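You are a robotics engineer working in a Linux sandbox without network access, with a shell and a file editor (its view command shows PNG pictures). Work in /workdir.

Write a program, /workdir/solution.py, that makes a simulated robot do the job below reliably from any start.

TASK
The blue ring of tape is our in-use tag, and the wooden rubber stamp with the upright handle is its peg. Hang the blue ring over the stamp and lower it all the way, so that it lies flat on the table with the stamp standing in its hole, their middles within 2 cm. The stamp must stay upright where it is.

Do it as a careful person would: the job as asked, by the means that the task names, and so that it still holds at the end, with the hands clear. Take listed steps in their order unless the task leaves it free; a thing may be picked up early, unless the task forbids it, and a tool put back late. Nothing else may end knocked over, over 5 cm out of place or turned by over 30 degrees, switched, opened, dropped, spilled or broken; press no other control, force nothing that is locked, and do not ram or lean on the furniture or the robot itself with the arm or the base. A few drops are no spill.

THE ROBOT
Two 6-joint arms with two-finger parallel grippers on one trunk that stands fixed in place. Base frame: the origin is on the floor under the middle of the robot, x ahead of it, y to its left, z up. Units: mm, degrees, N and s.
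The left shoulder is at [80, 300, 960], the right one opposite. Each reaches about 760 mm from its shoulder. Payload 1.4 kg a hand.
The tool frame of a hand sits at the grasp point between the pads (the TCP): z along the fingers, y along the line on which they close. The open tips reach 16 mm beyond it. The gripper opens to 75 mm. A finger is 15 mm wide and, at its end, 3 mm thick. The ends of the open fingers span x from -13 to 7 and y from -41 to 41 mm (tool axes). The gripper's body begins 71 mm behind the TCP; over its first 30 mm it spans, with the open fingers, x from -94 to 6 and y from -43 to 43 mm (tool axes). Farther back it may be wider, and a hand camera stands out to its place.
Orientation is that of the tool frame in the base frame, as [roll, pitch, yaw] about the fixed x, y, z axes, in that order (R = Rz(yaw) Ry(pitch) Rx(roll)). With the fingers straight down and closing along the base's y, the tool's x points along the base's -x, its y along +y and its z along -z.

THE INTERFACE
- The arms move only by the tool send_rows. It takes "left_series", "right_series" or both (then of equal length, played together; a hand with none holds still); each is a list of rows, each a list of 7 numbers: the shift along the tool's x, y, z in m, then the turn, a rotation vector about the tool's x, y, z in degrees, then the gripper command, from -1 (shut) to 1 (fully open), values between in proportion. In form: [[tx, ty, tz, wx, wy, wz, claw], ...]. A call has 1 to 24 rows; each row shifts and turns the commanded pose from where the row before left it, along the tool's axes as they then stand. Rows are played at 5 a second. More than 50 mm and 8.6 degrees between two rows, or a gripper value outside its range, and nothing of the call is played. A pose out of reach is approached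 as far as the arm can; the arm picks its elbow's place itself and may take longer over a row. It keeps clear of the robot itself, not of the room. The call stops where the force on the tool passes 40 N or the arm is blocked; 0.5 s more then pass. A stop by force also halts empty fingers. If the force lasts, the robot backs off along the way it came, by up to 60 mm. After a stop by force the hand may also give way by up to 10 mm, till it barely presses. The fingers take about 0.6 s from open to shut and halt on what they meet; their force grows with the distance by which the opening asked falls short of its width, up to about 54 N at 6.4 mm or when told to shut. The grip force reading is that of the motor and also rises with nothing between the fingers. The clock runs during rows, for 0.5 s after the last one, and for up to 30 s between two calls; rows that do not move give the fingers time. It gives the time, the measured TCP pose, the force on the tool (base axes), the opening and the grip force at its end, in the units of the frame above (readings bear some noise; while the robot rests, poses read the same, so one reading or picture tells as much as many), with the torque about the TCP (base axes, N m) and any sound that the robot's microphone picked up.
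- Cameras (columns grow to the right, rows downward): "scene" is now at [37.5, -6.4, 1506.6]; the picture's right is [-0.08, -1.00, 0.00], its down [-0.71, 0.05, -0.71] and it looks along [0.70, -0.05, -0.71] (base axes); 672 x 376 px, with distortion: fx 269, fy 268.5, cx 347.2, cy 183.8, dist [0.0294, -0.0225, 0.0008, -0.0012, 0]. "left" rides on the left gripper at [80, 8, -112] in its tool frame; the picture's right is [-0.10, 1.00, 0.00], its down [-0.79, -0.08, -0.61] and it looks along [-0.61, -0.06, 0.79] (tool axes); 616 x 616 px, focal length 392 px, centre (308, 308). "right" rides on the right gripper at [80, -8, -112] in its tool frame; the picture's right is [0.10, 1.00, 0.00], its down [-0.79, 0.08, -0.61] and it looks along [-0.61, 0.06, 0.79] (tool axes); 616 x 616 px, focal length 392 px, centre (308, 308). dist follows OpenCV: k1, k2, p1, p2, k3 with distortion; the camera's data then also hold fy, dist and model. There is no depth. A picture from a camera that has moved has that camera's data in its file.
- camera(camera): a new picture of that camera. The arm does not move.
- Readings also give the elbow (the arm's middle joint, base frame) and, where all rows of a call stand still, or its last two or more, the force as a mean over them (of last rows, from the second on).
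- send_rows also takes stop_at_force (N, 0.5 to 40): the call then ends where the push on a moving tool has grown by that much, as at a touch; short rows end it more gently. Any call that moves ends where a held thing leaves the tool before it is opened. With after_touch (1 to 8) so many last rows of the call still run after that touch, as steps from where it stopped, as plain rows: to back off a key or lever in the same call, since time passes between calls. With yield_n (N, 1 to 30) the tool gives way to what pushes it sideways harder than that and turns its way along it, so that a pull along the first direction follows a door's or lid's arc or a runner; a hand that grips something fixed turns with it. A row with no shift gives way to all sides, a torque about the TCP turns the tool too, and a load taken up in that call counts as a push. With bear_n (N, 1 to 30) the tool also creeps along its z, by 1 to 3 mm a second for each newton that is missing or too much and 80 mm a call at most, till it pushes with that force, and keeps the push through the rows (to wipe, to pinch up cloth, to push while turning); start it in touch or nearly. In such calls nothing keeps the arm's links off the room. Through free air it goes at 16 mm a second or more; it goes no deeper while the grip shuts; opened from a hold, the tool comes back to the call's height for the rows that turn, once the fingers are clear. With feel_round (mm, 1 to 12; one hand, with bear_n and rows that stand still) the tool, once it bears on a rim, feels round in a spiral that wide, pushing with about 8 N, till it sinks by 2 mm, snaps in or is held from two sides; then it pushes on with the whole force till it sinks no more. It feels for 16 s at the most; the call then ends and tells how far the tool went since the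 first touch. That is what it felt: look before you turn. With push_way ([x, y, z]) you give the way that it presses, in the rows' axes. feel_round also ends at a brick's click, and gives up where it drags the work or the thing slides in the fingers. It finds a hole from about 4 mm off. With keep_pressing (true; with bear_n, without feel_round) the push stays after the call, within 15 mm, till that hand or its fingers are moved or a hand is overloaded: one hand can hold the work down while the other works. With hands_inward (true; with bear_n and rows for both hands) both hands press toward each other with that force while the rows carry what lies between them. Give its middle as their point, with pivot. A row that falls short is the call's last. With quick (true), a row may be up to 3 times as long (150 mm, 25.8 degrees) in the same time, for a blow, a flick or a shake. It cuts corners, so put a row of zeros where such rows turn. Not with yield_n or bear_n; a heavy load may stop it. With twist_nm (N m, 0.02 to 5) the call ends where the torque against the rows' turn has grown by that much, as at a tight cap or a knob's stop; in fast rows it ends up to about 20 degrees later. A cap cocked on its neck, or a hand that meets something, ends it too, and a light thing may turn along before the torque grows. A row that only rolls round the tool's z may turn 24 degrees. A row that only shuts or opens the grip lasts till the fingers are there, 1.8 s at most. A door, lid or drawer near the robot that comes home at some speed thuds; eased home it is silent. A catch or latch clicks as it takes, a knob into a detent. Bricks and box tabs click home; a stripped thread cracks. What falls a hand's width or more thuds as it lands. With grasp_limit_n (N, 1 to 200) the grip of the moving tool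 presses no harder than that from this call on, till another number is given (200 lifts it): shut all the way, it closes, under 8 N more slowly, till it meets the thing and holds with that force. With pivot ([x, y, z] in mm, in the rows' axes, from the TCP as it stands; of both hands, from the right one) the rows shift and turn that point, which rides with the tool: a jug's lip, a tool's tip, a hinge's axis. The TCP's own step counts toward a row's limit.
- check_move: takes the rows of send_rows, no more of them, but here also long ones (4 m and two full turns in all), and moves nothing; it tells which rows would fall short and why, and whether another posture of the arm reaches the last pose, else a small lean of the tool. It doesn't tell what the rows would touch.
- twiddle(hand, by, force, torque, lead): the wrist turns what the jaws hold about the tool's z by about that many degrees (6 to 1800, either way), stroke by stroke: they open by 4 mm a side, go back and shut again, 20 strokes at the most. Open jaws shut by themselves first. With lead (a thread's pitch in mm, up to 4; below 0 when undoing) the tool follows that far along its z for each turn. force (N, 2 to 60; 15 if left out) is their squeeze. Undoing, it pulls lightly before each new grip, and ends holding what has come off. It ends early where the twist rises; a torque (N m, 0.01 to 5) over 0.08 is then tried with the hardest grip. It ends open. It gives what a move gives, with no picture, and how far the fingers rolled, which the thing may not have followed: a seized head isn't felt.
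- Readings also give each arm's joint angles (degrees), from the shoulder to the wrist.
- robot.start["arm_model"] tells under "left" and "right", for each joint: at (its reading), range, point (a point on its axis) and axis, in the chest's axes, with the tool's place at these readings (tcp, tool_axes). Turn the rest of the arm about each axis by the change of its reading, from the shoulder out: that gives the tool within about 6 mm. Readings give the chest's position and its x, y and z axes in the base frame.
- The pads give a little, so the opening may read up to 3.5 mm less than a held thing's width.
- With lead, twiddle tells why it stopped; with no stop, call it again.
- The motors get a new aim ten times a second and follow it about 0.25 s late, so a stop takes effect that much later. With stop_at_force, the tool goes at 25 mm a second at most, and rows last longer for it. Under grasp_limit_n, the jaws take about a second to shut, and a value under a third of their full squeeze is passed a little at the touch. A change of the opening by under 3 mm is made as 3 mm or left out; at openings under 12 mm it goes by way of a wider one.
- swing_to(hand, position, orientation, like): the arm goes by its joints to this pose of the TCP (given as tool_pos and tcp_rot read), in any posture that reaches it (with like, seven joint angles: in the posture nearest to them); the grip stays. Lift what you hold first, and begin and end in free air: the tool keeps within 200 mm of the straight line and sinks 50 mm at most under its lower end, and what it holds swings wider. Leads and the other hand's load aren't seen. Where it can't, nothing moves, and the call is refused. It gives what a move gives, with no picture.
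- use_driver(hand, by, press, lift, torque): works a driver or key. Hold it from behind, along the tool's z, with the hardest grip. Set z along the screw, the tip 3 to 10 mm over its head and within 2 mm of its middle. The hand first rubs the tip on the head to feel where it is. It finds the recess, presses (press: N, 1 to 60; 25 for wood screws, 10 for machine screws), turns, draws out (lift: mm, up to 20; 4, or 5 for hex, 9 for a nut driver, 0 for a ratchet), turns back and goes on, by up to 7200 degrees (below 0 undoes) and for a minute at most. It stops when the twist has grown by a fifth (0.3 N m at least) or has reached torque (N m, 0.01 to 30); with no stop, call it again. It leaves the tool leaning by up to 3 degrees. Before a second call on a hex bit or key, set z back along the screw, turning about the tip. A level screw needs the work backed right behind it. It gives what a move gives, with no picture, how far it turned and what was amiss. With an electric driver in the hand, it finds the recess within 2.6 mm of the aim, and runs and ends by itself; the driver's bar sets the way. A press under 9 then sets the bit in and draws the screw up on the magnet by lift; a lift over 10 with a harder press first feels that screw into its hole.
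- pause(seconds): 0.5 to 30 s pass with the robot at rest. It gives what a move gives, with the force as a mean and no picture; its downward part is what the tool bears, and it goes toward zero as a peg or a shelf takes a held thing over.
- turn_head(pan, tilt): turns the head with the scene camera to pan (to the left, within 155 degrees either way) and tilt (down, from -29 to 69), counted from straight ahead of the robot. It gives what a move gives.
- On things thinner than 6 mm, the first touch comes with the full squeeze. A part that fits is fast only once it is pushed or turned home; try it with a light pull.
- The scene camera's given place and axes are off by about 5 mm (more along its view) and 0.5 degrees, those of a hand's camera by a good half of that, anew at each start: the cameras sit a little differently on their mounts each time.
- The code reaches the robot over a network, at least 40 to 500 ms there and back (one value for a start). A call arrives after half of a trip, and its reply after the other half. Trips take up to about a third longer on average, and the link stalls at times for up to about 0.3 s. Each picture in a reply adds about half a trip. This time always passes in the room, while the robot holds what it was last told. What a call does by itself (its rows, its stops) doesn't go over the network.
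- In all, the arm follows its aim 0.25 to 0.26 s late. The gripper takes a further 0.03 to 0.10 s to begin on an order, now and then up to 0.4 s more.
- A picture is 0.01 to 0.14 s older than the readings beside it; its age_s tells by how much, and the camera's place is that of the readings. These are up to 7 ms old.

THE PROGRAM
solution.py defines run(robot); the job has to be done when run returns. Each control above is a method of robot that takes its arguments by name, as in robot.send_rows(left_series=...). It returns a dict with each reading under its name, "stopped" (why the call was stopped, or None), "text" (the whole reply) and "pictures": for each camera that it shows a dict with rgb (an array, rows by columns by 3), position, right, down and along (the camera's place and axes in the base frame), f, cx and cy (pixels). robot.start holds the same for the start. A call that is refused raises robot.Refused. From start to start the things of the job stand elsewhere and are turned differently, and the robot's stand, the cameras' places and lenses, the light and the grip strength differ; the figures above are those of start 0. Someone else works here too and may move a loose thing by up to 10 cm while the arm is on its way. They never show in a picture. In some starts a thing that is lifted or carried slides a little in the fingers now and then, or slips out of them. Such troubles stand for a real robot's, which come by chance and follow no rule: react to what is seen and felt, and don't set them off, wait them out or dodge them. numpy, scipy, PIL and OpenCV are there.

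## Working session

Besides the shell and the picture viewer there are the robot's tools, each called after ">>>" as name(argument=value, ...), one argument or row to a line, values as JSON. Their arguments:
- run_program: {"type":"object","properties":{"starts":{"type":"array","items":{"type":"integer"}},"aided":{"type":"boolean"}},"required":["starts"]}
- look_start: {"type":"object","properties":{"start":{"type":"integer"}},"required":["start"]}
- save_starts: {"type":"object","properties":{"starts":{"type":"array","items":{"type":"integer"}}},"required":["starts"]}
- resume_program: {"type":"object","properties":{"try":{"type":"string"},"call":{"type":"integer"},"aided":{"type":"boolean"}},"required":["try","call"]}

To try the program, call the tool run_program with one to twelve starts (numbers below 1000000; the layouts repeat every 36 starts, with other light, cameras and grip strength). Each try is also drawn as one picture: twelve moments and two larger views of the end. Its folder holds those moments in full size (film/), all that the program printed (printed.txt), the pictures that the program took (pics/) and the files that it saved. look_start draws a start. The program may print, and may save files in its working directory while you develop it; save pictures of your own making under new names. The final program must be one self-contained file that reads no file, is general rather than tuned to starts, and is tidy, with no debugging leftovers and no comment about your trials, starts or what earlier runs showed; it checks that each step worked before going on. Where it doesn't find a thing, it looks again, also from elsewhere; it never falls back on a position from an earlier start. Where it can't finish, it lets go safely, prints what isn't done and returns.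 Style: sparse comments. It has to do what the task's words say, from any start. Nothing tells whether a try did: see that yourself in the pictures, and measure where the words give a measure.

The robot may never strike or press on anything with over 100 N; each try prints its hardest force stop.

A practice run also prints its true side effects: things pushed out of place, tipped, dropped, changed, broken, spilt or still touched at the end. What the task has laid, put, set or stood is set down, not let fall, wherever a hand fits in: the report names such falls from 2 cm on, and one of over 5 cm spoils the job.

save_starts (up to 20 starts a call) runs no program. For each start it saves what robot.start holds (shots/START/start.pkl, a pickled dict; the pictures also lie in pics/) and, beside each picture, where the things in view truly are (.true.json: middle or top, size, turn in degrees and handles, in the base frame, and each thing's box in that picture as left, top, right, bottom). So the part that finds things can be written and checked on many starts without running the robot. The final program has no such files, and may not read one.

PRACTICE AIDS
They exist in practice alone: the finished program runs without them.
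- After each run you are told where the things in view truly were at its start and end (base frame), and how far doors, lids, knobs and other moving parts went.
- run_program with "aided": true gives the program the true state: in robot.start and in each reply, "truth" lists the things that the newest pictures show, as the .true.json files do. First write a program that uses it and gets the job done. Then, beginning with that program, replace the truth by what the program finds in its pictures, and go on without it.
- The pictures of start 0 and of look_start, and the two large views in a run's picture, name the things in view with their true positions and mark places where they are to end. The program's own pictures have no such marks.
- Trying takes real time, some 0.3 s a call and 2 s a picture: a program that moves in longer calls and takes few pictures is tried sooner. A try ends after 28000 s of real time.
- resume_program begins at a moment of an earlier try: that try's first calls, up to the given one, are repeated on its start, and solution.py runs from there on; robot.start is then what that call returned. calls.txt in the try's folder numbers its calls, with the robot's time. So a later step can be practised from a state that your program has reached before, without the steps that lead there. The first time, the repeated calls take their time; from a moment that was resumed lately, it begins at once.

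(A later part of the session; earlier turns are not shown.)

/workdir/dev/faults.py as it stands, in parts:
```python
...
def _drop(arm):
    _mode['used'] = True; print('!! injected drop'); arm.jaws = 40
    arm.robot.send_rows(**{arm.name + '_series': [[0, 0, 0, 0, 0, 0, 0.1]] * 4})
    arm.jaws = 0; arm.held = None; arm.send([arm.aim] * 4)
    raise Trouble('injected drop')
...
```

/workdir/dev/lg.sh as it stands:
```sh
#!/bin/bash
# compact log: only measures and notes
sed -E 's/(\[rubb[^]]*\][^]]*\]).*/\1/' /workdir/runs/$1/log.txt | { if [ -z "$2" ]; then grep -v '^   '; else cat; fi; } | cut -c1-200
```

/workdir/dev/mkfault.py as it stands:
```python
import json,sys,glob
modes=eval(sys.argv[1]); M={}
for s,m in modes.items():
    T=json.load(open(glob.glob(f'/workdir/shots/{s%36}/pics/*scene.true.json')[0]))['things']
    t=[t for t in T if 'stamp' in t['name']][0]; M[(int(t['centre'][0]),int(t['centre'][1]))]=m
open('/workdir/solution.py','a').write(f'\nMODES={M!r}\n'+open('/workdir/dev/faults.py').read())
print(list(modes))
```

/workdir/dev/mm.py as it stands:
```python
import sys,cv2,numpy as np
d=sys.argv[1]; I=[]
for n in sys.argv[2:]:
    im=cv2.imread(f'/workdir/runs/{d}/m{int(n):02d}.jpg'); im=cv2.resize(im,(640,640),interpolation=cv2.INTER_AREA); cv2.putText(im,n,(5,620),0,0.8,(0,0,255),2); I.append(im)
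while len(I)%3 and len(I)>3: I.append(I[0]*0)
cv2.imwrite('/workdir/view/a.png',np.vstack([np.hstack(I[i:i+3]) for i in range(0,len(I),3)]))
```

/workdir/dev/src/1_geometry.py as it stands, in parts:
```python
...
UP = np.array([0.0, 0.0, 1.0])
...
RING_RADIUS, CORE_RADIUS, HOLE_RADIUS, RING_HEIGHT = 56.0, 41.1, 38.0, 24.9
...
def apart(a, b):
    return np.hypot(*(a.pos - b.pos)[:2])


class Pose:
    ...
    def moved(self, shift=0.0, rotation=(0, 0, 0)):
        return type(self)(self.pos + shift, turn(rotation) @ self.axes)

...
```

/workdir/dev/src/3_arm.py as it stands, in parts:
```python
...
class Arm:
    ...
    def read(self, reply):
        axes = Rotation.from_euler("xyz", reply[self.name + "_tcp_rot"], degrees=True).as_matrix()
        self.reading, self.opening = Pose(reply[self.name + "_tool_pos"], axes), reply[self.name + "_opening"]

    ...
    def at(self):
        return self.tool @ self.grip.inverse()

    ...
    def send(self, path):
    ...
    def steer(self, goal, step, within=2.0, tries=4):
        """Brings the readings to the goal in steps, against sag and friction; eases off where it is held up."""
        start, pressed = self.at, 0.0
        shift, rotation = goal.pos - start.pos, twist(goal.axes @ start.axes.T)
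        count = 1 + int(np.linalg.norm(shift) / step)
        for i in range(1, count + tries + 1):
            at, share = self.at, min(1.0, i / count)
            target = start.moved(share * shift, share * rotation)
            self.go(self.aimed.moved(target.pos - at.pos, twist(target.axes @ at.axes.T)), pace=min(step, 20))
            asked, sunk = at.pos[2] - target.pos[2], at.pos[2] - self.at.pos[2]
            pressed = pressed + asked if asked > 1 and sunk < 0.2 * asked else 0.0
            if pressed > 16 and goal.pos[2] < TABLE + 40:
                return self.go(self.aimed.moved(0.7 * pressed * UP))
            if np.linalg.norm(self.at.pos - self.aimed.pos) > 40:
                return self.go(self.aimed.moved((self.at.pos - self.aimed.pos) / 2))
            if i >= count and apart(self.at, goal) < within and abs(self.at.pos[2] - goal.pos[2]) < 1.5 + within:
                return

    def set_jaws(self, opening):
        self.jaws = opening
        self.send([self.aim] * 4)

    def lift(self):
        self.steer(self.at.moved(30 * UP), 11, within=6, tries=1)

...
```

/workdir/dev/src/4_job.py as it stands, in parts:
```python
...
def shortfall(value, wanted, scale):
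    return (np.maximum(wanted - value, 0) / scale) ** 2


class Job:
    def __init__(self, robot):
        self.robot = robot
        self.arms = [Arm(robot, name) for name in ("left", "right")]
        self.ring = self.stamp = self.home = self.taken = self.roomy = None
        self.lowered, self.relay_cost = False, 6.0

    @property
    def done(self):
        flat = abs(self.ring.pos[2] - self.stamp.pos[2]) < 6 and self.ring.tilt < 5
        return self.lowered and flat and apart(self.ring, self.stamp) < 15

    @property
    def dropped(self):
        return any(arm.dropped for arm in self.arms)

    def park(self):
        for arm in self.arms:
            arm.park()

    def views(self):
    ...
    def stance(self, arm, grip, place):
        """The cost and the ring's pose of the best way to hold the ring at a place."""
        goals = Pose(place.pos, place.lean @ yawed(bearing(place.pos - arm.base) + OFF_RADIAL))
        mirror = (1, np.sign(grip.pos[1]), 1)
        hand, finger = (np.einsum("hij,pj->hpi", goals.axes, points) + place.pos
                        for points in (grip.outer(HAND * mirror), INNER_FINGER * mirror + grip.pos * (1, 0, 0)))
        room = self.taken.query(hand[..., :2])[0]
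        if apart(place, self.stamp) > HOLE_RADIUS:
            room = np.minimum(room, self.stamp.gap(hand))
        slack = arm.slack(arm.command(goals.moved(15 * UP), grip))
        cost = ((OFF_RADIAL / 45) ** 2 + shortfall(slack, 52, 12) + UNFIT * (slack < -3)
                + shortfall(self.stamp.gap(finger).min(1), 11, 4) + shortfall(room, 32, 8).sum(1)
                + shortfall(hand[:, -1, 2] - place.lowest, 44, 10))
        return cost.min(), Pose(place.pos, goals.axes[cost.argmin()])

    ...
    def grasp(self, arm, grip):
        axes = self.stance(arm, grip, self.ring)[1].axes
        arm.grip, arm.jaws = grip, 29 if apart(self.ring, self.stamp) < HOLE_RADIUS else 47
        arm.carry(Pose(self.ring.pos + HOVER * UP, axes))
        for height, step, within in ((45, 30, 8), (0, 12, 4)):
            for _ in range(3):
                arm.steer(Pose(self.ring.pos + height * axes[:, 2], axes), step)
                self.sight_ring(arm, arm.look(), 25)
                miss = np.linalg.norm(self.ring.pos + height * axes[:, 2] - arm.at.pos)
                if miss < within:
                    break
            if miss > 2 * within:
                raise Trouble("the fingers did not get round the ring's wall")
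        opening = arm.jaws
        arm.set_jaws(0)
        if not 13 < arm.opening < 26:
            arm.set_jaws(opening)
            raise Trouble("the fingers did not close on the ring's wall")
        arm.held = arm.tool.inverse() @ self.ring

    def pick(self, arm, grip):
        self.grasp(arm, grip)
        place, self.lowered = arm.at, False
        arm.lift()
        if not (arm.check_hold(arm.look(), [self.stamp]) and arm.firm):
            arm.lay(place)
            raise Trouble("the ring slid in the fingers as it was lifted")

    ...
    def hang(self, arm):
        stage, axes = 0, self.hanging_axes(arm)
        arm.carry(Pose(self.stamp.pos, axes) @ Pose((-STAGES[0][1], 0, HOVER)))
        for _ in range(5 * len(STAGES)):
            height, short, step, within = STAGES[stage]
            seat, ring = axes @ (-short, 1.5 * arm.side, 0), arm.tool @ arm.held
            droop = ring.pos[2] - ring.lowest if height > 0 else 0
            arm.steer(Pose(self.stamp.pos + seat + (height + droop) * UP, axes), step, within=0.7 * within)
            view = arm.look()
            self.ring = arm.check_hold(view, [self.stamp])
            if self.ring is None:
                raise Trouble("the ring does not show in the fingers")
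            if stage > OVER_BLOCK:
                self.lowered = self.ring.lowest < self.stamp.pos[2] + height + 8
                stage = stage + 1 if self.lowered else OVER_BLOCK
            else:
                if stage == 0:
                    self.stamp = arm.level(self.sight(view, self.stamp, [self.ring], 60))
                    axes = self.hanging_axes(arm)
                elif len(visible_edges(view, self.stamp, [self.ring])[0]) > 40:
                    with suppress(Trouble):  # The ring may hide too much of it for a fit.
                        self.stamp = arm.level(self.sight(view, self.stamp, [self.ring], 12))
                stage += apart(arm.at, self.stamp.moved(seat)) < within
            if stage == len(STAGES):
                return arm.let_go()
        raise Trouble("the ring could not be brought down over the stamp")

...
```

```bash
cd /workdir/dev; ./lg.sh 028_start328 all | sed -n '/^Setback: the ring slipped/,$p' | awk '/Setback: the ring slipped/{n++} n>=2' | sed -n '1,45p' | cut -c1-190; echo; ./lg.sh 028_start330 | cut -c1-170 | grep -v '^>>' | head -90
```

```text
Setback: the ring slipped out of the fingers.
>> survey 98.7
    106.9 r n35 at [ 237.1 -599.2 1032.7] h-59 t0.3 bias [-7.1  4.7 -4.7] [ 0.3  0.  -1.1] sl192 e[-16.7, 0.0, 113.9, 32.6] o0.0 g42.2 F [-0.1, -2.1, 1.0] 
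<< survey [467.9  45.1 900. ] [465.4  29.4 900. ] -91 [mask [455.0, 27.0, 925.0] t13] [rubb [425.0, 86.0, 939.0] t0 y-87.0]
>> plan 108.0
<< plan right [-5.  46.5 21.5] [  0. -45.   0.] 
>> examine 108.0
    118.7 r n32 at [ 352.6   -0.9 1029.7] h21 t0.2 bias [ 2.7  4.5 -1.7] [-0.2 -0.2 -0.8] sl136 e[-0.3, 0.0, 99.7, 34.4] o47.3 g0.1 F [-1.4, -4.0, -3.6] 
 M13 blue ring  [442.4  43.5 930.8] d[-25.5  -1.6  30.8] tilt [  7.6 -13. ] h0 q0.99/294 0.1s [mask [455.0, 27.0, 925.0] t13] [rubb [425.0, 86.0, 939.0] t0 y-87.0]
    120.1 r n2 at [ 326.8  -15.7 1030. ] h21 t0.0 bias [ 1.5  1.  -2. ] [ 0.   0.  -0.5] sl155 e[-6.0, 0.0, 105.0, 35.5] o47.3 g0.1 F [-0.8, 1.3, -1.0] 
 M14 stamp  [415.6 100.4 921.2] d[-24.9  72.6   5.2] tilt [ 1.4 -2.1] h-89 q0.96/210 0.5s [mask [455.0, 27.0, 925.0] t13] [rubb [425.0, 86.0, 939.0] t0 y-87.0]
<< examine done False apart 62.9 dz 9.6
>> plan 120.1
<< plan right [ -5.  -46.5  21.5] [  0. -45.   0.] 
>> pick 120.1
    122.8 r n7 at [ 437.7   42.9 1053. ] h32 t15.0 bias [ 4.8  0.7 -4.2] [-0.   0.5 -0.3] sl92 e[14.5, 0.0, 83.7, 29.6] o47.3 g0.0 F [-8.4, -4.9, -5.3] 
    123.8 r n2 at [ 441.4   41.4 1031.6] h32 t15.0 bias [ 4.7 -1.1 -9.1] [-0.   0.8 -0.3] sl107 e[14.7, 0.0, 88.5, 24.6] o47.3 g0.0 F [3.1, 2.1, 4.0] 
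    124.8 r n2 at [ 445.6   35.3 1000.6] h32 t15.3 bias [ 3.9  0.1 -9.3] [-0.1  0.5 -0.6] sl123 e[15.7, 0.0, 93.9, 18.9] o47.3 g0.1 F [0.3, 1.5, 2.6] 
    126.0 r n2 at [448.5  33.9 974.1] h32 t15.5 bias [ 3.9 -0.5 -9.2] [-0.3  0.4 -0.6] sl137 e[16.8, 0.0, 98.8, 12.8] o47.3 g0.1 F [0.6, 0.3, 2.6] 
 M15 blue ring  [448.6  36.2 930. ] d[ 6.2 -7.3 -0.8] tilt [  6.8 -10.4] h1 q0.99/317 0.0s [mask [455.0, 27.0, 925.0] t13] [rubb [425.0, 86.0, 939.0] t0 y-87.0]
    126.9 r n1 at [454.1  25.5 971.6] h32 t15.1 bias [ 4.4 -0.  -7.4] [-0.1  0.6 -0.4] sl136 e[16.9, 0.0, 98.9, 12.8] o47.3 g0.1 F [-1.8, 0.4, 0.5] 
 M16 blue ring  [448.8  35.7 929.8] d[ 0.2 -0.5 -0.1] tilt [  6.8 -10.3] h1 q1.00/284 0.0s [mask [455.0, 27.0, 925.0] t13] [rubb [425.0, 86.0, 939.0] t0 y-87.0]
    128.1 r n2 at [455.   27.2 962.9] h32 t15.1 bias [ 2.2  0.8 -9.2] [-0.2  0.7 -0.4] sl141 e[17.6, 0.0, 100.2, 10.6] o47.3 g0.0 F [1.8, -0.1, 1.8] 
    129.1 r n2 at [450.5  29.9 949.8] h32 t15.1 bias [ 3.2  1.6 -8.3] [-0.1  0.8 -0.7] sl147 e[18.0, 0.0, 102.6, 7.9] o47.3 g0.0 F [-4.5, -3.8, 1.0] 
    130.2 r n2 at [449.9  33.5 941.6] h32 t15.2 bias [ 3.4  1.2 -9.6] [-0.1  0.9 -1.1] sl151 e[18.9, 0.0, 103.5, 6.0] o47.3 g0.0 F [0.2, -1.2, 1.2] 
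    131.2 r n2 at [449.7  34.6 932.2] h32 t15.5 bias [  2.6   2.3 -12. ] [-0.1  0.5 -1.1] sl156 e[19.7, 0.0, 104.4, 4.5] o47.3 g0.0 F [0.2, -1.8, 4.8] 
 M17 blue ring  [447.1  39.2 929.5] d[-1.7  3.5 -0.3] tilt [  6.9 -10.3] h1 q0.97/233 0.0s [mask [455.0, 27.0, 925.0] t13] [rubb [425.0, 86.0, 939.0] t0 y-87.0]
    132.2 r n1 at [450.6  36.2 931.8] h31 t15.2 bias [ -0.9   5.3 -14.3] [ 0.1  0.4 -0.1] sl158 e[19.6, 0.0, 104.7, 4.1] o47.3 g0.1 F [1.0, -2.1, 7.0] 
    133.0 r n1 at [450.1  36.5 931.8] h31 t15.2 bias [ -3.8   8.  -16.6] [-0.   0.8  0.8] sl160 e[19.3, 0.0, 105.5, 3.0] o47.3 g0.0 F [0.5, -2.6, 6.8] 
    133.8 r n1 at [449.7  37.  931.2] h31 t15.0 bias [ -6.4  10.3 -18.3] [0.  1.4 1.6] sl158 e[19.3, 0.0, 105.6, 2.9] o47.3 g0.2 F [-1.7, -5.2, 8.0] 
    134.6 r n1 at [448.9  37.1 930.9] h32 t14.8 bias [ -8.2  12.4 -19.8] [0.2 2.1 1.8] sl157 e[19.4, 0.0, 105.4, 3.1] o47.3 g0.1 F [-1.3, -4.3, 5.5] 
    135.4 r n1 at [448.8  37.8 930.5] h32 t14.7 bias [ -9.8  13.8 -20.8] [0.5 2.8 2. ] sl156 e[19.5, 0.0, 105.4, 3.1] o47.4 g1.3 F [-6.4, -8.3, 5.8] 
 M18 blue ring  [445.8  41.2 929.3] d[-1.4  1.9 -0.2] tilt [  7.1 -10.5] h1 q0.94/231 0.0s [mask [455.0, 27.0, 925.0] t13] [rubb [425.0, 86.0, 939.0] t0 y-87.0]
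    136.3 r n1 at [448.8  38.7 930.7] h32 t14.8 bias [-12.8  16.3 -22.2] [0.7 3.4 2.4] sl156 e[19.5, 0.0, 105.3, 3.1] o47.4 g1.0 F [-4.6, -6.2, 7.8] 
    137.2 r n1 at [448.1  40.3 930.7] h32 t15.2 bias [-15.1  17.2 -23.5] [0.7 3.6 2.4] sl156 e[19.8, 0.0, 105.0, 3.3] o47.4 g1.0 F [-6.6, -8.8, 7.9] 
    137.9 r n1 at [447.9  41.3 931. ] h32 t15.2 bias [-17.2  17.  -25.2] [0.7 3.9 2.6] sl157 e[19.8, 0.0, 105.0, 3.2] o47.4 g0.3 F [-2.7, -7.6, 8.5] 
    138.8 r n1 at [448.   41.9 931. ] h32 t15.1 bias [-19.5  16.2 -26.9] [0.6 4.3 2.7] sl158 e[19.8, 0.0, 105.0, 3.1] o47.4 g1.0 F [-1.6, -7.8, 9.3] 
    139.6 r n1 at [448.   41.9 931. ] h32 t15.2 bias [-21.7  15.4 -28.5] [0.6 4.6 2.9] sl159 e[19.8, 0.0, 105.0, 3.1] o47.4 g0.8 F [-1.6, -7.1, 10.8] 
 M19 blue ring  [445.1  42.3 929.3] d[-0.7  1.1  0. ] tilt [  7.2 -10.7] h1 q0.95/236 0.0s [mask [455.0, 27.0, 925.0] t13] [rubb [425.0, 86.0, 939.0] t0 y-87.0]
    140.6 r n4 at [448.3  45.9 931.9] h33 t15.5 bias [0. 0. 0.] [0. 0. 0.] sl156 e[20.1, 0.0, 105.0, 2.0] o34.3 g0.1 F [4.9, 3.3, 1.8] stopped in row 1 (right hand): the force on the tool pa
Setback: stopped in row 1 (right hand): the force on the tool passed its limit at 40 N (the readings are from after the stop); the commanded pose is now the measured one.
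>> survey 140.6
    142.0 r n4 at [ 444.5   41.  1009.8] h32 t15.4 bias [ 3.7  5.  18.2] [ 1.7 -2.5  0.2] sl105 e[17.1, 0.0, 88.9, 24.1] o19.4 g54.3 F [0.2, 0.1, -5.1] 
    150.7 r n37 at [ 226.9 -594.8 1025.3] h-60 t1.4 bias [3.1 0.2 2.7] [-0.7 -1.2  0.1] sl193 e[-18.2, 0.0, 115.5, 34.5] o19.4 g54.7 F [0.9, -0.1, -2.2] 
    162.6 l n11 at [ 353.9  471.9 1075.1] h30 t0.1 bias [ 0.6 -2.   2.9] [-0.  -0.1 -0.4] sl25 e[6.0, 0.0, 71.9, 77.3] o75.0 g0.0 F [-3.7, -1.8, -5.1] 

<< survey [635.1 -85.7 900. ] [604.1  64.1 900. ] -100 [mask [649.0, -82.0, 912.0] t0] [rubb [616.0, 70.0, 939.0] t0 y-90.0]
<< plan right [ -5.  -46.5  21.5] [  0. -48.   0.] relay
 M1 blue ring  [657.8 -69.4 910.8] d[22.7 16.3 10.8] tilt [-1.5 -3. ] h2 q0.99/325 0.1s [mask [649.0, -82.0, 912.0] t0] [rubb [616.0, 70.0, 939.0] t0 y-90.0]
 M2 stamp  [618.3  77.8 906.3] d[-4.7  4.9  2.2] tilt [ 0.  -0.1] h-90 q0.98/246 0.7s [mask [649.0, -82.0, 912.0] t0] [rubb [616.0, 70.0, 939.0] t0 y-90.0]
<< examine done False apart 158.8 dz -2.2
<< plan right [ -5.  -46.5  21.5] [  0. -48.   0.] relay
 M3 blue ring  [655.3 -82.7 906.9] d[ 1.4 -5.8  2.7] tilt [ 0.5 -0.5] h2 q0.99/316 0.0s [mask [649.0, -82.0, 912.0] t0] [rubb [616.0, 70.0, 939.0] t0 y-90.0]
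 M4 blue ring  [655.5 -82.8 906.2] d[-0.4  0.5 -0.4] tilt [0. 0.] h2 q0.96/242 0.0s [mask [649.0, -82.0, 912.0] t0] [rubb [616.0, 70.0, 939.0] t0 y-90.0]
 M5 blue ring  [659.2 -84.6 929.6] d[ 5.2 -2.7  0.9] tilt [ 0.2 -0.2] h2 q0.95/238 0.0s [mask [653.0, -84.0, 935.0] t0] [rubb [616.0, 70.0, 939.0] t0 y-90.0]
<< pick right grip [ -8.7 -43.9  24.1] [ -0.3 -47.9   0.1] skew [ 1.9  1.9 -2. ]
 M6 blue ring  [593.3 -54.5 947.7] d[-0.7  1.1 -0.5] tilt [-0.   0.2] h25 q1.00/236 0.0s [mask [589.0, -58.0, 952.0] t1] [rubb [616.0, 70.0, 939.0] t0 y-90.0]
Setback: the ring came to rest above the table.
 M7 blue ring  [ 594.4 -126.4  946.5] d[-0.1 -0.4  0.5] tilt [-0.4  0. ] h18 q0.99/235 0.0s [mask [589.0, -127.0, 952.0] t1] [rubb [616.0, 70.0, 939.0] t0 y-90.0]
<< survey [ 578.6 -127.8  900. ] [604.1  64.1 900. ] -100 [mask [592.0, -127.0, 912.0] t0] [rubb [616.0, 70.0, 939.0] t0 y-90.0]
<< plan right [-5.  46.5 21.5] [  0. -51.   0.] 
 M8 blue ring  [ 600.8 -122.2  907.7] d[22.2  5.6  7.7] tilt [-1.9  0.8] h-2 q0.98/325 0.1s [mask [592.0, -127.0, 912.0] t0] [rubb [616.0, 70.0, 939.0] t0 y-90.0]
 M9 stamp  [617.   78.2 906.8] d[-4.6  6.6  1.8] tilt [ 0.2 -0.2] h-89 q0.94/246 0.7s [mask [592.0, -127.0, 912.0] t0] [rubb [616.0, 70.0, 939.0] t0 y-90.0]
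<< examine done False apart 199.6 dz -1.8
<< plan right [ -5.  -46.5  21.5] [  0. -45.   0.] relay
 M10 blue ring  [ 597.7 -124.9  907.9] d[ 1.6 -4.6  2.9] tilt [ 0.6 -0.7] h-2 q0.99/317 0.0s [mask [592.0, -127.0, 912.0] t0] [rubb [616.0, 70.0, 939.0] t0 y-90.0]
 M11 blue ring  [ 598.  -126.4  906.2] d[-0.4 -0.6 -1.1] tilt [ 0.1 -0.1] h-2 q0.99/243 0.0s [mask [592.0, -127.0, 912.0] t0] [rubb [616.0, 70.0, 939.0] t0 y-90.0]
 M12 blue ring  [ 602.1 -125.7  932.1] d[4.1 1.  0.2] tilt [ 0.3 -0.3] h-2 q1.00/236 0.0s [mask [597.0, -127.0, 937.0] t1] [rubb [616.0, 70.0, 939.0] t0 y-90.0]
<< pick right grip [ -8.2 -44.3  22. ] [  0.  -44.6  -0. ] skew [ 1.4  2.5 -1.4]
 M13 blue ring  [595.6 -55.1 947.9] d[-0.1 -0.  -0.1] tilt [-0.3 -0.1] h25 q1.00/237 0.0s [mask [591.0, -59.0, 952.0] t0] [rubb [616.0, 70.0, 939.0] t0 y-90.0]
<< survey [578.9 -61.  900. ] [604.1  64.1 900. ] -100 [mask [592.0, -58.0, 912.0] t0] [rubb [616.0, 70.0, 939.0] t0 y-90.0]
<< plan left [ -5.  -46.5  21.5] [  0. -48.   0.] 
 M14 blue ring  [592.6 -61.4 897.9] d[13.7 -0.4 -2.1] tilt [2.  0.8] h0 q0.95/325 0.0s [mask [592.0, -58.0, 912.0] t0] [rubb [616.0, 70.0, 939.0] t0 y-90.0]
 M15 stamp  [622.2  70.  899.3] d[-1.1  4.  -0.3] tilt [ 0.1 -0.1] h-88 q0.92/245 0.7s [mask [592.0, -58.0, 912.0] t0] [rubb [616.0, 70.0, 939.0] t0 y-90.0]
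<< examine done False apart 131.3 dz 0.3
<< plan left [ -5.  -46.5  21.5] [  0. -51.   0.] 
 M16 blue ring  [592.4 -62.4 902.1] d[-5.7 -3.3  2.6] tilt [-0.   0.1] h-0 q0.98/295 0.0s [mask [592.0, -58.0, 912.0] t0] [rubb [616.0, 70.0, 939.0] t0 y-90.0]
 M17 blue ring  [592.2 -62.7 903.1] d[-0.1 -0.5  0.9] tilt [ 0.1 -0. ] h-0 q0.92/154 0.0s [mask [592.0, -58.0, 912.0] t0] [rubb [616.0, 70.0, 939.0] t0 y-90.0]
 M18 blue ring  [593.  -66.1 935.4] d[-0.2 -2.6 -0.3] tilt [-0.5  0.1] h-0 q0.92/137 0.0s [mask [592.0, -61.0, 945.0] t0] [rubb [616.0, 70.0, 939.0] t0 y-90.0]
<< pick left grip [ -6.8 -44.9  21. ] [ -0.  -51.2  -0. ] skew [-1.6 -0.4  1.6]
 M19 blue ring  [ 608.2   86.3 1004.4] d[-0.1 -0.8  0.5] tilt [ 0.9 -0.1] h-60 q0.87/138 0.8s [mask [608.0, 89.0, 1016.0] t1] [rubb [616.0, 70.0, 939.0] t0 y-90.0]
 M20 stamp  [617.9  66.9 900.5] d[-4.2 -3.1  1.2] tilt [-0.  0.] h-88 q0.82/174 0.1s [mask [608.0, 89.0, 1016.0] t1] [rubb [616.0, 70.0, 939.0] t0 y-90.0]
!! injected drop
Setback: injected drop.
<< survey [631.8  52.3 900. ] [617.9  66.9 900. ] -88 [mask [632.0, 56.0, 925.0] t13] [rubb [616.0, 70.0, 939.0] t0 y-90.0]
<< plan left [ -5.  -46.5  21.5] [  0. -51.   0.] 
 M21 blue ring  [638.5  61.2 912.4] d[ 6.8  8.8 12.4] tilt [  6.2 -12. ] h-0 q0.95/293 0.1s [mask [632.0, 56.0, 925.0] t13] [rubb [616.0, 70.0, 939.0] t0 y-90.0]
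 M22 stamp  [624.2  74.8 900.7] d[-0.5 -1.   1.5] tilt [-1.1 -0.5] h-87 q0.90/120 0.5s [mask [632.0, 56.0, 925.0] t13] [rubb [616.0, 70.0, 939.0] t0 y-90.0]
<< examine done False apart 19.8 dz 11.7
<< plan left [-5.  46.5 21.5] [  0. -51.   0.] 
 M23 blue ring  [638.2  53.9 914. ] d[-0.3 -7.2  1.6] tilt [  5.8 -11.9] h-2 q0.94/218 0.1s [mask [632.0, 56.0, 925.0] t13] [rubb [616.0, 70.0, 939.0] t0 y-90.0]
 M24 blue ring  [637.9  54.1 914.9] d[-0.3  0.2  0.8] tilt [  5.7 -11.9] h-2 q0.94/228 0.0s [mask [632.0, 56.0, 925.0] t13] [rubb [616.0, 70.0, 939.0] t0 y-90.0]
 M25 blue ring  [638.6  56.7 914.6] d[ 0.7  2.5 -0.3] tilt [  5.8 -11.9] h-2 q0.96/248 0.0s [mask [632.0, 56.0, 925.0] t13] [rubb [616.0, 70.0, 939.0] t0 y-90.0]
 M26 blue ring  [638.2  57.3 914.7] d[-0.5  0.7  0.1] tilt [  4.1 -13.3] h-1 q0.94/237 0.0s [mask [631.0, 56.0, 925.0] t14] [rubb [615.0, 70.0, 940.0] t2 y-89.0]
 M27 blue ring  [637.7  57.2 914.4] d[-0.5 -0.1 -0.2] tilt [  4.8 -12.9] h-1 q0.93/231 0.0s [mask [631.0, 56.0, 925.0] t14] [rubb [615.0, 70.0, 939.0] t2 y-89.0]
Setback: the fingers did not get round the ring's wall.
<< survey [630.2  53.5 900. ] [624.2  74.8 900. ] -87 [mask [632.0, 56.0, 925.0] t13] [rubb [616.0, 70.0, 939.0] t0 y-89.0]
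<< plan left [ -5.  -46.5  21.5] [  0. -48.   0.] 
 M28 blue ring  [637.5  65.7 914.5] d[ 7.3 12.2 14.5] tilt [  6.  -12.2] h0 q0.96/291 0.1s [mask [632.0, 56.0, 925.0] t13] [rubb [616.0, 70.0, 939.0] t0 y-89.0]
 M29 stamp  [623.9  78.9 902.4] d[-7.6 -8.1  1.2] tilt [-0.7 -0.9] h-87 q0.96/101 0.5s [mask [632.0, 56.0, 925.0] t13] [rubb [616.0, 70.0, 939.0] t0 y-89.0]
<< examine done False apart 19.0 dz 12.1
<< plan left [ -5.  -46.5  21.5] [  0. -51.   0.] 
 M30 blue ring  [632.1  54.4 914.7] d[ -5.4 -11.3   0.2] tilt [  5.9 -11.7] h0 q0.88/249 0.0s [mask [632.0, 56.0, 925.0] t13] [rubb [616.0, 70.0, 939.0] t0 y-89.0]
 M31 blue ring  [631.  55. 915.] d[-1.1  0.6  0.2] tilt [  5.9 -11.8] h0 q0.88/203 0.0s [mask [632.0, 56.0, 925.0] t13] [rubb [616.0, 70.0, 939.0] t0 y-89.0]
 M32 blue ring  [631.1  56.8 914.7] d[ 0.1  1.8 -0.2] tilt [  5.8 -12. ] h0 q0.89/137 0.0s [mask [631.0, 56.0, 925.0] t13] [rubb [616.0, 70.0, 939.0] t0 y-89.0]
 M33 blue ring  [639.5  50.7 949. ] d[ 7.1 -4.5  1.5] tilt [ -0.5 -13.9] h2 q0.79/140 1.5s [mask [637.0, 51.0, 958.0] t14] [rubb [639.0, 68.0, 939.0] t0 y-120.0]
Setback: the ring slid in the fingers as it was lifted.
<< survey [626.9  50.2 900. ] [623.9  78.9 900. ] -87 [mask [630.0, 55.0, 925.0] t13] [rubb [639.0, 68.0, 939.0] t0 y-120.0]
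<< plan left [ -5.  -46.5  21.5] [  0. -48.   0.] 
 M34 blue ring  [637.6  57.1 911.3] d[10.7  6.9 11.3] tilt [ -6.6 -11.6] h2 q0.98/283 0.1s [mask [630.0, 55.0, 925.0] t13] [rubb [639.0, 68.0, 939.0] t0 y-120.0]
 M35 stamp  [646.7  69.3 898.9] d[ 12.1 -16.5   0.7] tilt [-0.3  0.1] h-117 q0.89/111 0.5s [mask [630.0, 55.0, 925.0] t13] [rubb [639.0, 68.0, 939.0] t0 y-120.0]
<< examine done False apart 15.2 dz 12.4
<< plan left [ -5.  -46.5  21.5] [  0. -51.   0.] 
 M36 blue ring  [632.1  53.2 914.2] d[-5.5 -3.8  3. ] tilt [ -7.1 -11.2] h1 q0.96/250 0.1s [mask [630.0, 55.0, 925.0] t13] [rubb [639.0, 68.0, 939.0] t0 y-120.0]
 M37 blue ring  [632.7  55.4 914. ] d[ 0.6  2.2 -0.3] tilt [ -6.9 -11.3] h1 q0.81/210 0.0s [mask [630.0, 55.0, 925.0] t13] [rubb [639.0, 68.0, 939.0] t0 y-120.0]
 M38 blue ring  [635.4  49.5 942.8] d[ 1.2 -5.5  0.1] tilt [ -6.5 -11.7] h1 q0.93/130 0.0s [mask [632.0, 50.0, 953.0] t13] [rubb [639.0, 68.0, 939.0] t0 y-120.0]
<< pick left grip [ -9.6 -44.4  22.1] [  0.2 -50.9   0.3] skew [-1.6 -0.4  1.6]
 M39 blue ring  [626.5  74.2 998.7] d[ 0.4  1.1 -0.2] tilt [ 0.9 -0.6] h-16 q0.90/143 0.0s [mask [622.0, 75.0, 1008.0] t1] [rubb [639.0, 68.0, 939.0] t0 y-120.0]
 M40 stamp  [643.6  69.1 903. ] d[-3.1 -0.2  4.1] tilt [-0.4 -0.2] h-117 q0.91/151 0.0s [mask [622.0, 75.0, 1008.0] t1] [rubb [639.0, 68.0, 939.0] t0 y-120.0]
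 M41 blue ring  [643.6  65.8 977.3] d[-0.3  0.1  0. ] tilt [-0.7  0.3] h-16 q0.84/144 0.0s [mask [640.0, 67.0, 988.0] t1] [rubb [639.0, 68.0, 939.0] t0 y-120.0]
 M42 stamp  [641.2  67.4 902.5] d[-1.5 -1.3 -0. ] tilt [0.2 0.1] h-117 q0.92/148 0.0s [mask [640.0, 67.0, 988.0] t1] [rubb [639.0, 68.0, 939.0] t0 y-120.0]
 M43 blue ring  [641.7  66.4 947.4] d[-0.1 -0.4  0.6] tilt [ 0.1 -0. ] h-17 q0.84/127 0.0s [mask [638.0, 67.0, 956.0] t0] [rubb [639.0, 68.0, 939.0] t0 y-120.0]
 M44 stamp  [642.8  67.3 903.7] d[ 1.3 -0.3  1. ] tilt [-0.  -0.1] h-117 q0.96/175 0.0s [mask [638.0, 67.0, 956.0] t0] [rubb [639.0, 68.0, 939.0] t0 y-120.0]
 M45 blue ring  [642.6  67.2 932. ] d[ 0.7  1.6 -1.7] tilt [-0.  -0.1] h-18 q0.79/135 1.5s [mask [639.0, 68.0, 942.0] t0] [rubb [639.0, 68.0, 939.0] t0 y-120.0]
 M46 stamp  [642.5  67.  902.3] d[-0.3 -0.2 -1.3] tilt [ 0.3 -0.1] h-117 q0.97/116 0.0s [mask [639.0, 68.0, 942.0] t0] [rubb [639.0, 68.0, 939.0] t0 y-120.0]
 M47 blue ring  [642.3  64.6 931.6] d[-0.5 -1.5  1.4] tilt [0.1 0. ] h-16 q0.78/127 1.4s [mask [639.0, 68.0, 941.0] t0] [rubb [639.0, 68.0, 939.0] t0 y-120.0]
 M48 stamp  [641.8  64.7 902.7] d[-1.  -2.2  0.3] tilt [-0.2  0.1] h-117 q0.95/110 0.0s [mask [639.0, 68.0, 941.0] t0] [rubb [639.0, 68.0, 939.0] t0 y-120.0]
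 M49 blue ring  [641.5  63.2 931.5] d[ 0.2  0.9 -0.4] tilt [-0.1 -0.1] h-17 q0.82/129 0.0s [mask [638.0, 66.0, 941.0] t0] [rubb [639.0, 68.0, 939.0] t0 y-120.0]
 M50 stamp  [641.7  65.1 903.4] d[0.1 0.3 0.8] tilt [-0. -0.] h-117 q0.95/111 0.0s [mask [638.0, 66.0, 941.0] t0] [rubb [639.0, 68.0, 939.0] t0 y-120.0]
 M51 blue ring  [639.5  63.8 915.1] d[-1.1 -0.4  0.4] tilt [ 0.2 -0.1] h-13 q0.79/131 0.7s [mask [637.0, 67.0, 924.0] t0] [rubb [639.0, 68.0, 939.0] t0 y-120.0]
 M52 blue ring  [642.3  62.7 903. ] d[ 1.  -0.1 -0.1] tilt [-0.6  0.3] h-17 q0.92/134 0.0s [mask [639.0, 65.0, 913.0] t1] [rubb [639.0, 68.0, 939.0] t0 y-121.0]
<< hang skews [array([-1.3, -0.3,  1.3]), array([ 1.4,  2.5, -1.4])]
 M53 blue ring  [644.6  66.5 898.8] d[ 2.4  3.8 -4.2] tilt [ 0.3 -0.1] h-17 q0.94/307 0.0s [mask [638.0, 66.0, 912.0] t0] [rubb [639.0, 69.0, 939.0] t0 y-120.0]
 M54 stamp  [645.8  70.1 899.7] d[ 1.1  1.4 -0.7] tilt [-0.5  0.6] h-118 q0.91/151 0.6s [mask [638.0, 66.0, 912.0] t0] [rubb [639.0, 69.0, 939.0] t0 y-120.0]
<< examine done True apart 3.8 dz -0.4
Done: the blue ring lies flat round the stamp.
```

View /workdir/runs/028_start328/film.png

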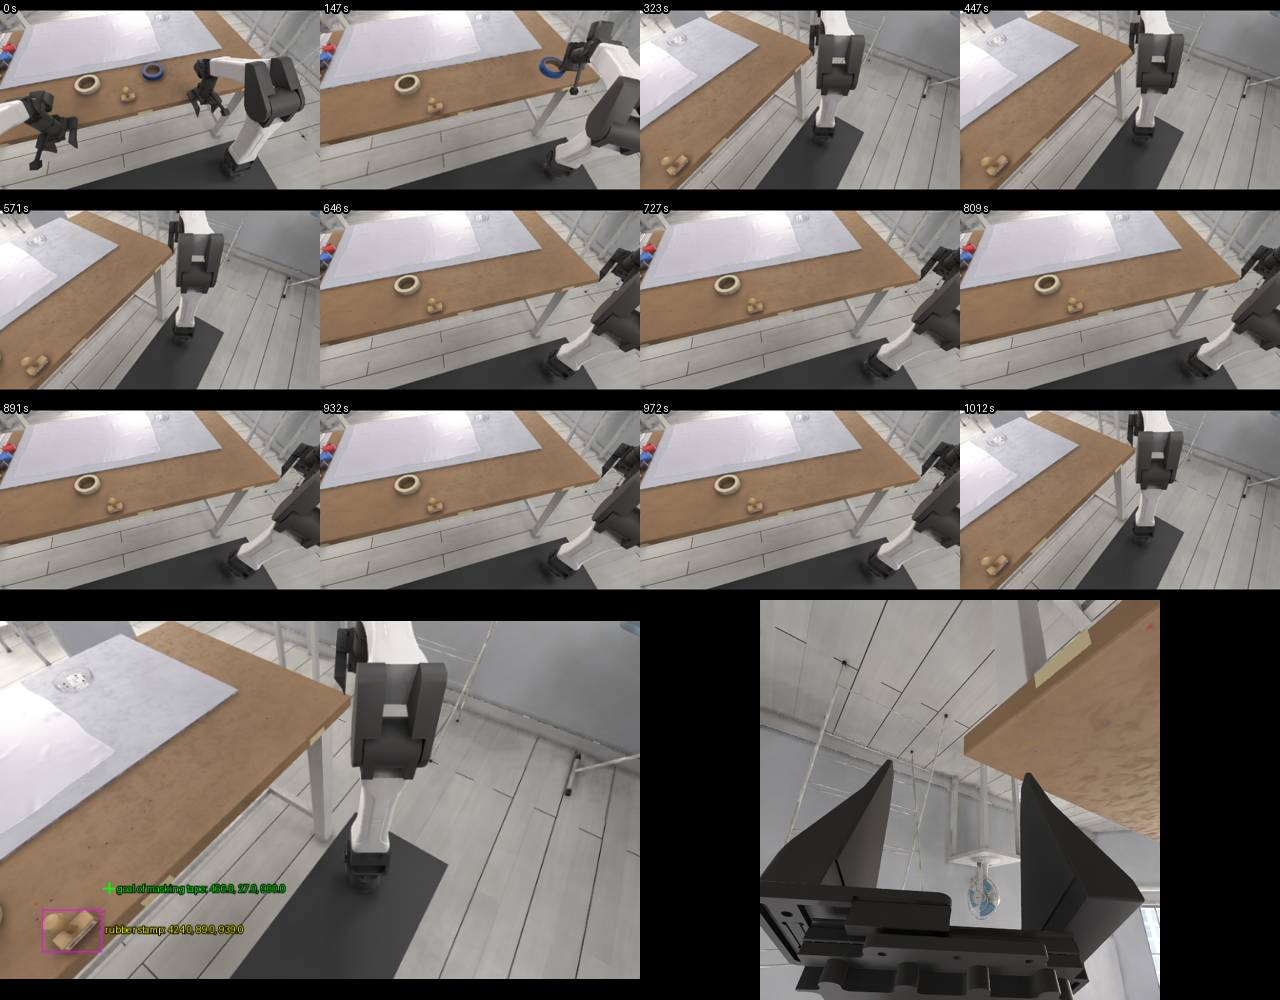

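```bash
cd /workdir/dev; ./lg.sh 028_start330 all | sed -n '/^ M6 /,/Setback/p;/^ M31 /,/Setback/p' | cut -c1-175; python3 mm.py 028_start330 31 32 33
```

```text
 M6 blue ring  [593.3 -54.5 947.7] d[-0.7  1.1 -0.5] tilt [-0.   0.2] h25 q1.00/236 0.0s [mask [589.0, -58.0, 952.0] t1] [rubb [616.0, 70.0, 939.0] t0 y-90.0]
     55.4 r n1 at [593.6 -54.4 941.4] h25 t0.2 bias [ 3.5  2.5 14.8] [ 1.1 -2.3  0. ] sl67 e[36.0, 0.0, 72.0, 22.5] o17.1 g58.0 F [4.2, 1.5, 1.0] 
     56.3 r n1 at [594.3 -54.3 936.9] h25 t0.4 bias [ 3.1  2.1 11.4] [ 1.  -1.9  0. ] sl70 e[36.0, 0.0, 73.3, 20.9] o17.1 g58.2 F [9.2, 2.3, 0.5] 
     57.4 r n2 at [592.  -54.8 924.2] h25 t0.1 bias [ 5.1  2.3 13.7] [ 1.  -1.9  0. ] sl73 e[36.0, 0.0, 75.9, 18.5] o17.1 g57.6 F [-4.8, -1.3, -2.3] 
     58.3 r n1 at [592.7 -55.3 924.1] h25 t0.3 bias [6.7 2.8 9.1] [ 0.9 -1.6 -0. ] sl73 e[36.1, 0.0, 75.9, 18.4] o17.1 g58.3 F [-4.3, -1.3, -3.3] 
     59.4 r n2 at [598.2 -52.6 924.6] h25 t1.6 bias [ 3.   0.6 -3.1] [ 0.5 -0.  -0.1] sl74 e[36.4, 0.0, 76.2, 16.4] o17.1 g58.0 F [0.6, -0.3, 1.2] 
     60.4 r n1 at [595.1 -54.  924.4] h25 t0.7 bias [6.1 2.  8.6] [ 0.7 -0.9 -0.1] sl70 e[36.3, 0.0, 75.7, 17.8] o17.1 g58.0 F [-6.1, -2.0, -3.5] 
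Setback: the ring came to rest above the table.
 M31 blue ring  [631.  55. 915.] d[-1.1  0.6  0.2] tilt [  5.9 -11.8] h0 q0.88/203 0.0s [mask [632.0, 56.0, 925.0] t13] [rubb [616.0, 70.0, 939.0] t0 y-89.0]
    278.0 l n2 at [637.2  45.  950.1] h-32 t9.8 bias [ 0.4 -0.5 -5.3] [0.2 0.6 0.2] sl8 e[55.4, 0.0, 35.6, 43.8] o28.6 g0.0 F [-6.1, 3.4, -0.1] 
    279.0 l n2 at [633.5  48.3 939.1] h-32 t10.9 bias [ 0.5  0.8 -8.1] [0.4 1.  0.2] sl8 e[56.3, 0.0, 35.3, 45.1] o28.6 g0.0 F [-8.0, 4.4, -1.9] 
    280.1 l n2 at [630.4  51.8 925.8] h-33 t12.2 bias [ 2.4  1.3 -8.4] [0.2 0.8 0.1] sl8 e[57.2, 0.0, 35.6, 45.9] o28.6 g0.4 F [-10.2, 5.6, -3.0] 
    281.2 l n2 at [632.1  55.  916.3] h-32 t13.2 bias [ 1.2  1.3 -9.8] [ 0.   0.7 -0.3] sl8 e[59.5, 0.0, 32.9, 47.6] o28.6 g0.1 F [6.2, -3.5, 1.8] 
 M32 blue ring  [631.1  56.8 914.7] d[ 0.1  1.8 -0.2] tilt [  5.8 -12. ] h0 q0.89/137 0.0s [mask [631.0, 56.0, 925.0] t13] [rubb [616.0, 70.0, 939.0] t0 y-89.0]
    283.3 l n4 at [634.6  54.5 914.4] h-33 t12.9 bias [-1.3  1.8 -7.8] [0.1 1.1 0. ] sl8 e[59.2, 0.0, 34.2, 46.1] o18.8 g58.5 F [-6.9, 3.0, 0.3] 
    284.2 l n1 at [634.6  55.3 915.3] h-33 t12.7 bias [-1.3  1.   1.2] [-0.   0.6  0. ] sl8 e[58.6, 0.0, 35.1, 45.6] o18.8 g57.9 F [11.2, -7.5, 2.8] 
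    285.5 l n2 at [629.   57.3 923.6] h-33 t13.3 bias [ 4.3 -1.7 12. ] [-1.  -1.7  0. ] sl8 e[58.1, 0.0, 33.8, 48.2] o18.8 g58.2 F [-8.3, 4.6, -4.5] 
    286.6 l n2 at [633.5  55.3 936.5] h-32 t11.8 bias [ 5.4 -2.5 19.9] [-1.3 -2.8  0. ] sl8 e[57.4, 0.0, 33.0, 47.6] o18.8 g58.0 F [6.1, -2.5, 0.1] 
    287.5 l n1 at [636.   53.  947.4] h-32 t10.7 bias [ 4.  -0.9 16.9] [-0.7 -2.2 -0.1] sl8 e[56.4, 0.0, 33.4, 46.6] o18.8 g57.6 F [12.1, -7.2, 2.3] 
 M33 blue ring  [639.5  50.7 949. ] d[ 7.1 -4.5  1.5] tilt [ -0.5 -13.9] h2 q0.79/140 1.5s [mask [637.0, 51.0, 958.0] t14] [rubb [639.0, 68.0, 939.0] t0 y-120.0]
    290.2 l n1 at [638.5  51.  946.2] h-33 t13.9 bias [ 4.2 -0.5 12.7] [-0.9 -1.9  0.2] sl9 e[56.4, 0.0, 33.8, 46.6] o18.8 g58.3 F [11.0, -6.6, 2.0] 
    291.3 l n2 at [636.8  52.1 932.8] h-33 t13.7 bias [ 5.2 -0.6 14.7] [-1.2 -1.8  0.2] sl10 e[56.1, 0.0, 36.8, 44.8] o18.8 g58.1 F [6.3, -3.4, 0.2] 
    292.2 l n1 at [637.1  53.  934.3] h-33 t12.8 bias [ 5.2 -1.   8. ] [-0.8 -1.4  0.1] sl9 e[56.2, 0.0, 36.1, 45.3] o18.8 g58.1 F [10.0, -6.8, 1.2] 
    293.3 l n2 at [636.7  53.6 926.2] h-32 t12.6 bias [ 4.7 -1.3  2.4] [-0.5 -0.8 -0. ] sl10 e[56.4, 0.0, 37.2, 44.5] o18.8 g58.0 F [-5.8, 1.9, -2.0] 
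    294.4 l n2 at [636.3  53.2 919.1] h-33 t12.7 bias [ 3.8 -0.5 -3.2] [-0.4 -0.2  0.3] sl10 e[57.1, 0.0, 37.1, 44.6] o18.8 g57.8 F [1.8, -1.2, 1.1] 
    295.5 l n2 at [642.5  50.2 916.9] h-32 t11.4 bias [ -4.1   3.8 -13.8] [0.4 2.4 0.5] sl11 e[57.2, 0.0, 38.2, 41.8] o18.8 g57.5 F [2.4, -1.7, 2.5] 
    296.6 l n2 at [642.2  50.7 917. ] h-33 t11.4 bias [-11.7   7.6 -24.4] [1.3 4.6 0.8] sl10 e[57.7, 0.0, 36.9, 43.0] o18.8 g58.5 F [10.2, -5.6, 5.1] 
    297.5 l n1 at [635.5  53.9 918.9] h-33 t12.6 bias [ -5.    4.4 -10.1] [0.3 2.1 0.6] sl8 e[58.5, 0.0, 34.0, 47.0] o18.8 g58.2 F [-10.8, 6.2, -3.2] 
>> let_go 297.5
    299.2 l n4 at [630.9  56.2 917.2] h-33 t13.5 bias [-0.4  2.1 -8.4] [-0.2  1.   0.5] sl8 e[58.6, 0.0, 33.4, 48.6] o26.9 g0.1 F [-5.9, 3.1, -0.7] 
    300.1 l n1 at [628.7  56.4 917.5] h-32 t13.6 bias [1.8 1.9 1.3] [-0.5 -0.1  0.3] sl8 e[58.5, 0.0, 33.5, 49.1] o26.9 g0.0 F [11.5, -5.8, 2.9] 
    301.1 l n2 at [630.   56.7 924.6] h-33 t13.1 bias [ 2.8  1.4 14. ] [-0.8 -1.5  0.1] sl8 e[58.2, 0.0, 32.5, 49.6] o26.9 g0.1 F [-3.5, 1.2, -2.1] 
    302.5 l n3 at [632.2  56.3 949.8] h-32 t11.0 bias [ 1.5  1.3 11.5] [-0.2 -1.3 -0. ] sl8 e[55.4, 0.0, 33.5, 48.7] o26.9 g0.2 F [-2.4, 1.0, -2.5] 
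    303.7 l n3 at [617.1  43.4 972. ] h-32 t10.8 bias [-0.1 -0.4 12.8] [-0.4 -1.5  0.4] sl8 e[53.2, 0.0, 32.7, 51.1] o26.9 g0.1 F [0.5, -0.5, -1.5] 
Setback: the ring slid in the fingers as it was lifted.
```

View /workdir/view/a.png

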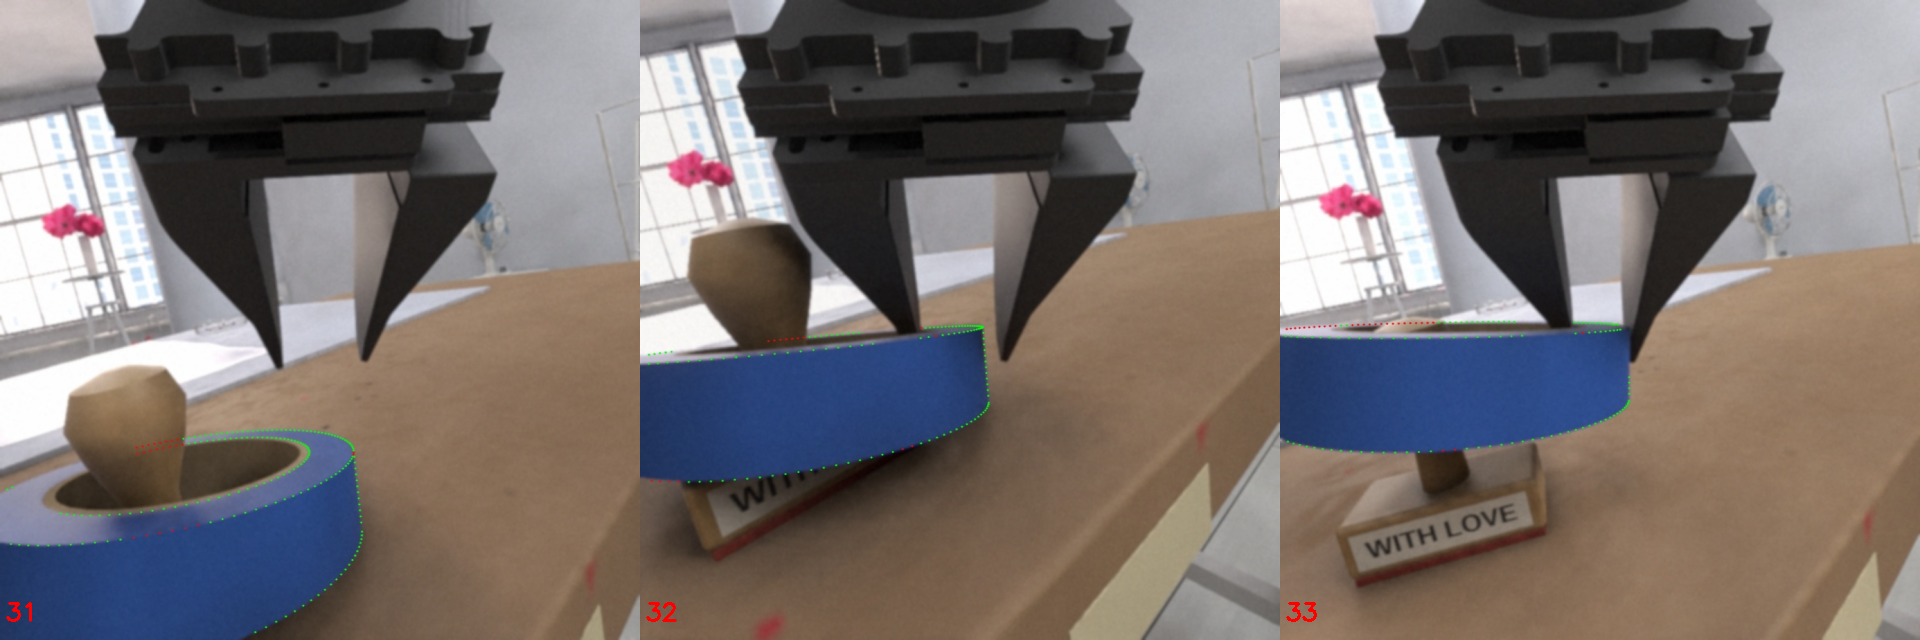

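```bash
cd /workdir/dev; python3 - <<'E'
p='src/3_arm.py'; s=open(p).read()
s=s.replace('''    def lift(self):
        self.steer(self.at.moved(30 * UP), 11, within=6, tries=1)''','''    def lift(self, aside=0.0):
        self.steer(self.at.moved(30 * UP + aside), 11, within=6, tries=1)''')
s=s.replace("if pressed > 16 and","if pressed > 22 and")
open(p,'w').write(s)
p='src/4_job.py'; s=open(p).read()
s=s.replace('''        arm.set_jaws(0)
        if not 13''','''        with suppress(Trouble):
            arm.set_jaws(0)
        if not 13''')
s=s.replace('''        arm.lift()
        if not (arm.check''','''        arm.lift((self.stamp.pos - self.ring.pos) * (1, 1, 0) * self.threaded)
        if not (arm.check''')
s=s.replace("29 if apart(self.ring, self.stamp) < HOLE_RADIUS else 47","29 if self.threaded else 47")
s=s.replace('''    @property
    def dropped(self):''','''    @property
    def threaded(self):
        return apart(self.ring, self.stamp) < HOLE_RADIUS

    @property
    def dropped(self):''')
s=s.replace("+ shortfall(hand[:, -1, 2] - place.lowest, 44, 10))","+ shortfall(hand[:, 0, 2] - place.lowest, 9, 1.5) + shortfall(hand[:, -1, 2] - place.lowest, 44, 10))")
open(p,'w').write(s)
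p='faults.py'; s=open(p).read()
s=s.replace("arm.jaws = 0; arm.held = None; arm.send([arm.aim] * 4)","arm.jaws = 0; arm.held = None; arm.dropped = True; arm.send([arm.aim] * 4)")
open(p,'w').write(s)
E
./build.sh; python3 mkfault.py "{328:('carry',25),330:('drop',70,10,5),332:('drop',70,-12,8),333:('drop',70,5,-14),334:('drop',46,14,0),335:('drop',46,0,14),336:('drop',106,-15,-8),337:('drop',106,8,10),338:('drop',106,0,0),339:('drop',29,8,8),340:('carry',60),341:('carry',55)}"
```

```text
built
[328, 330, 332, 333, 334, 335, 336, 337, 338, 339, 340, 341]
```

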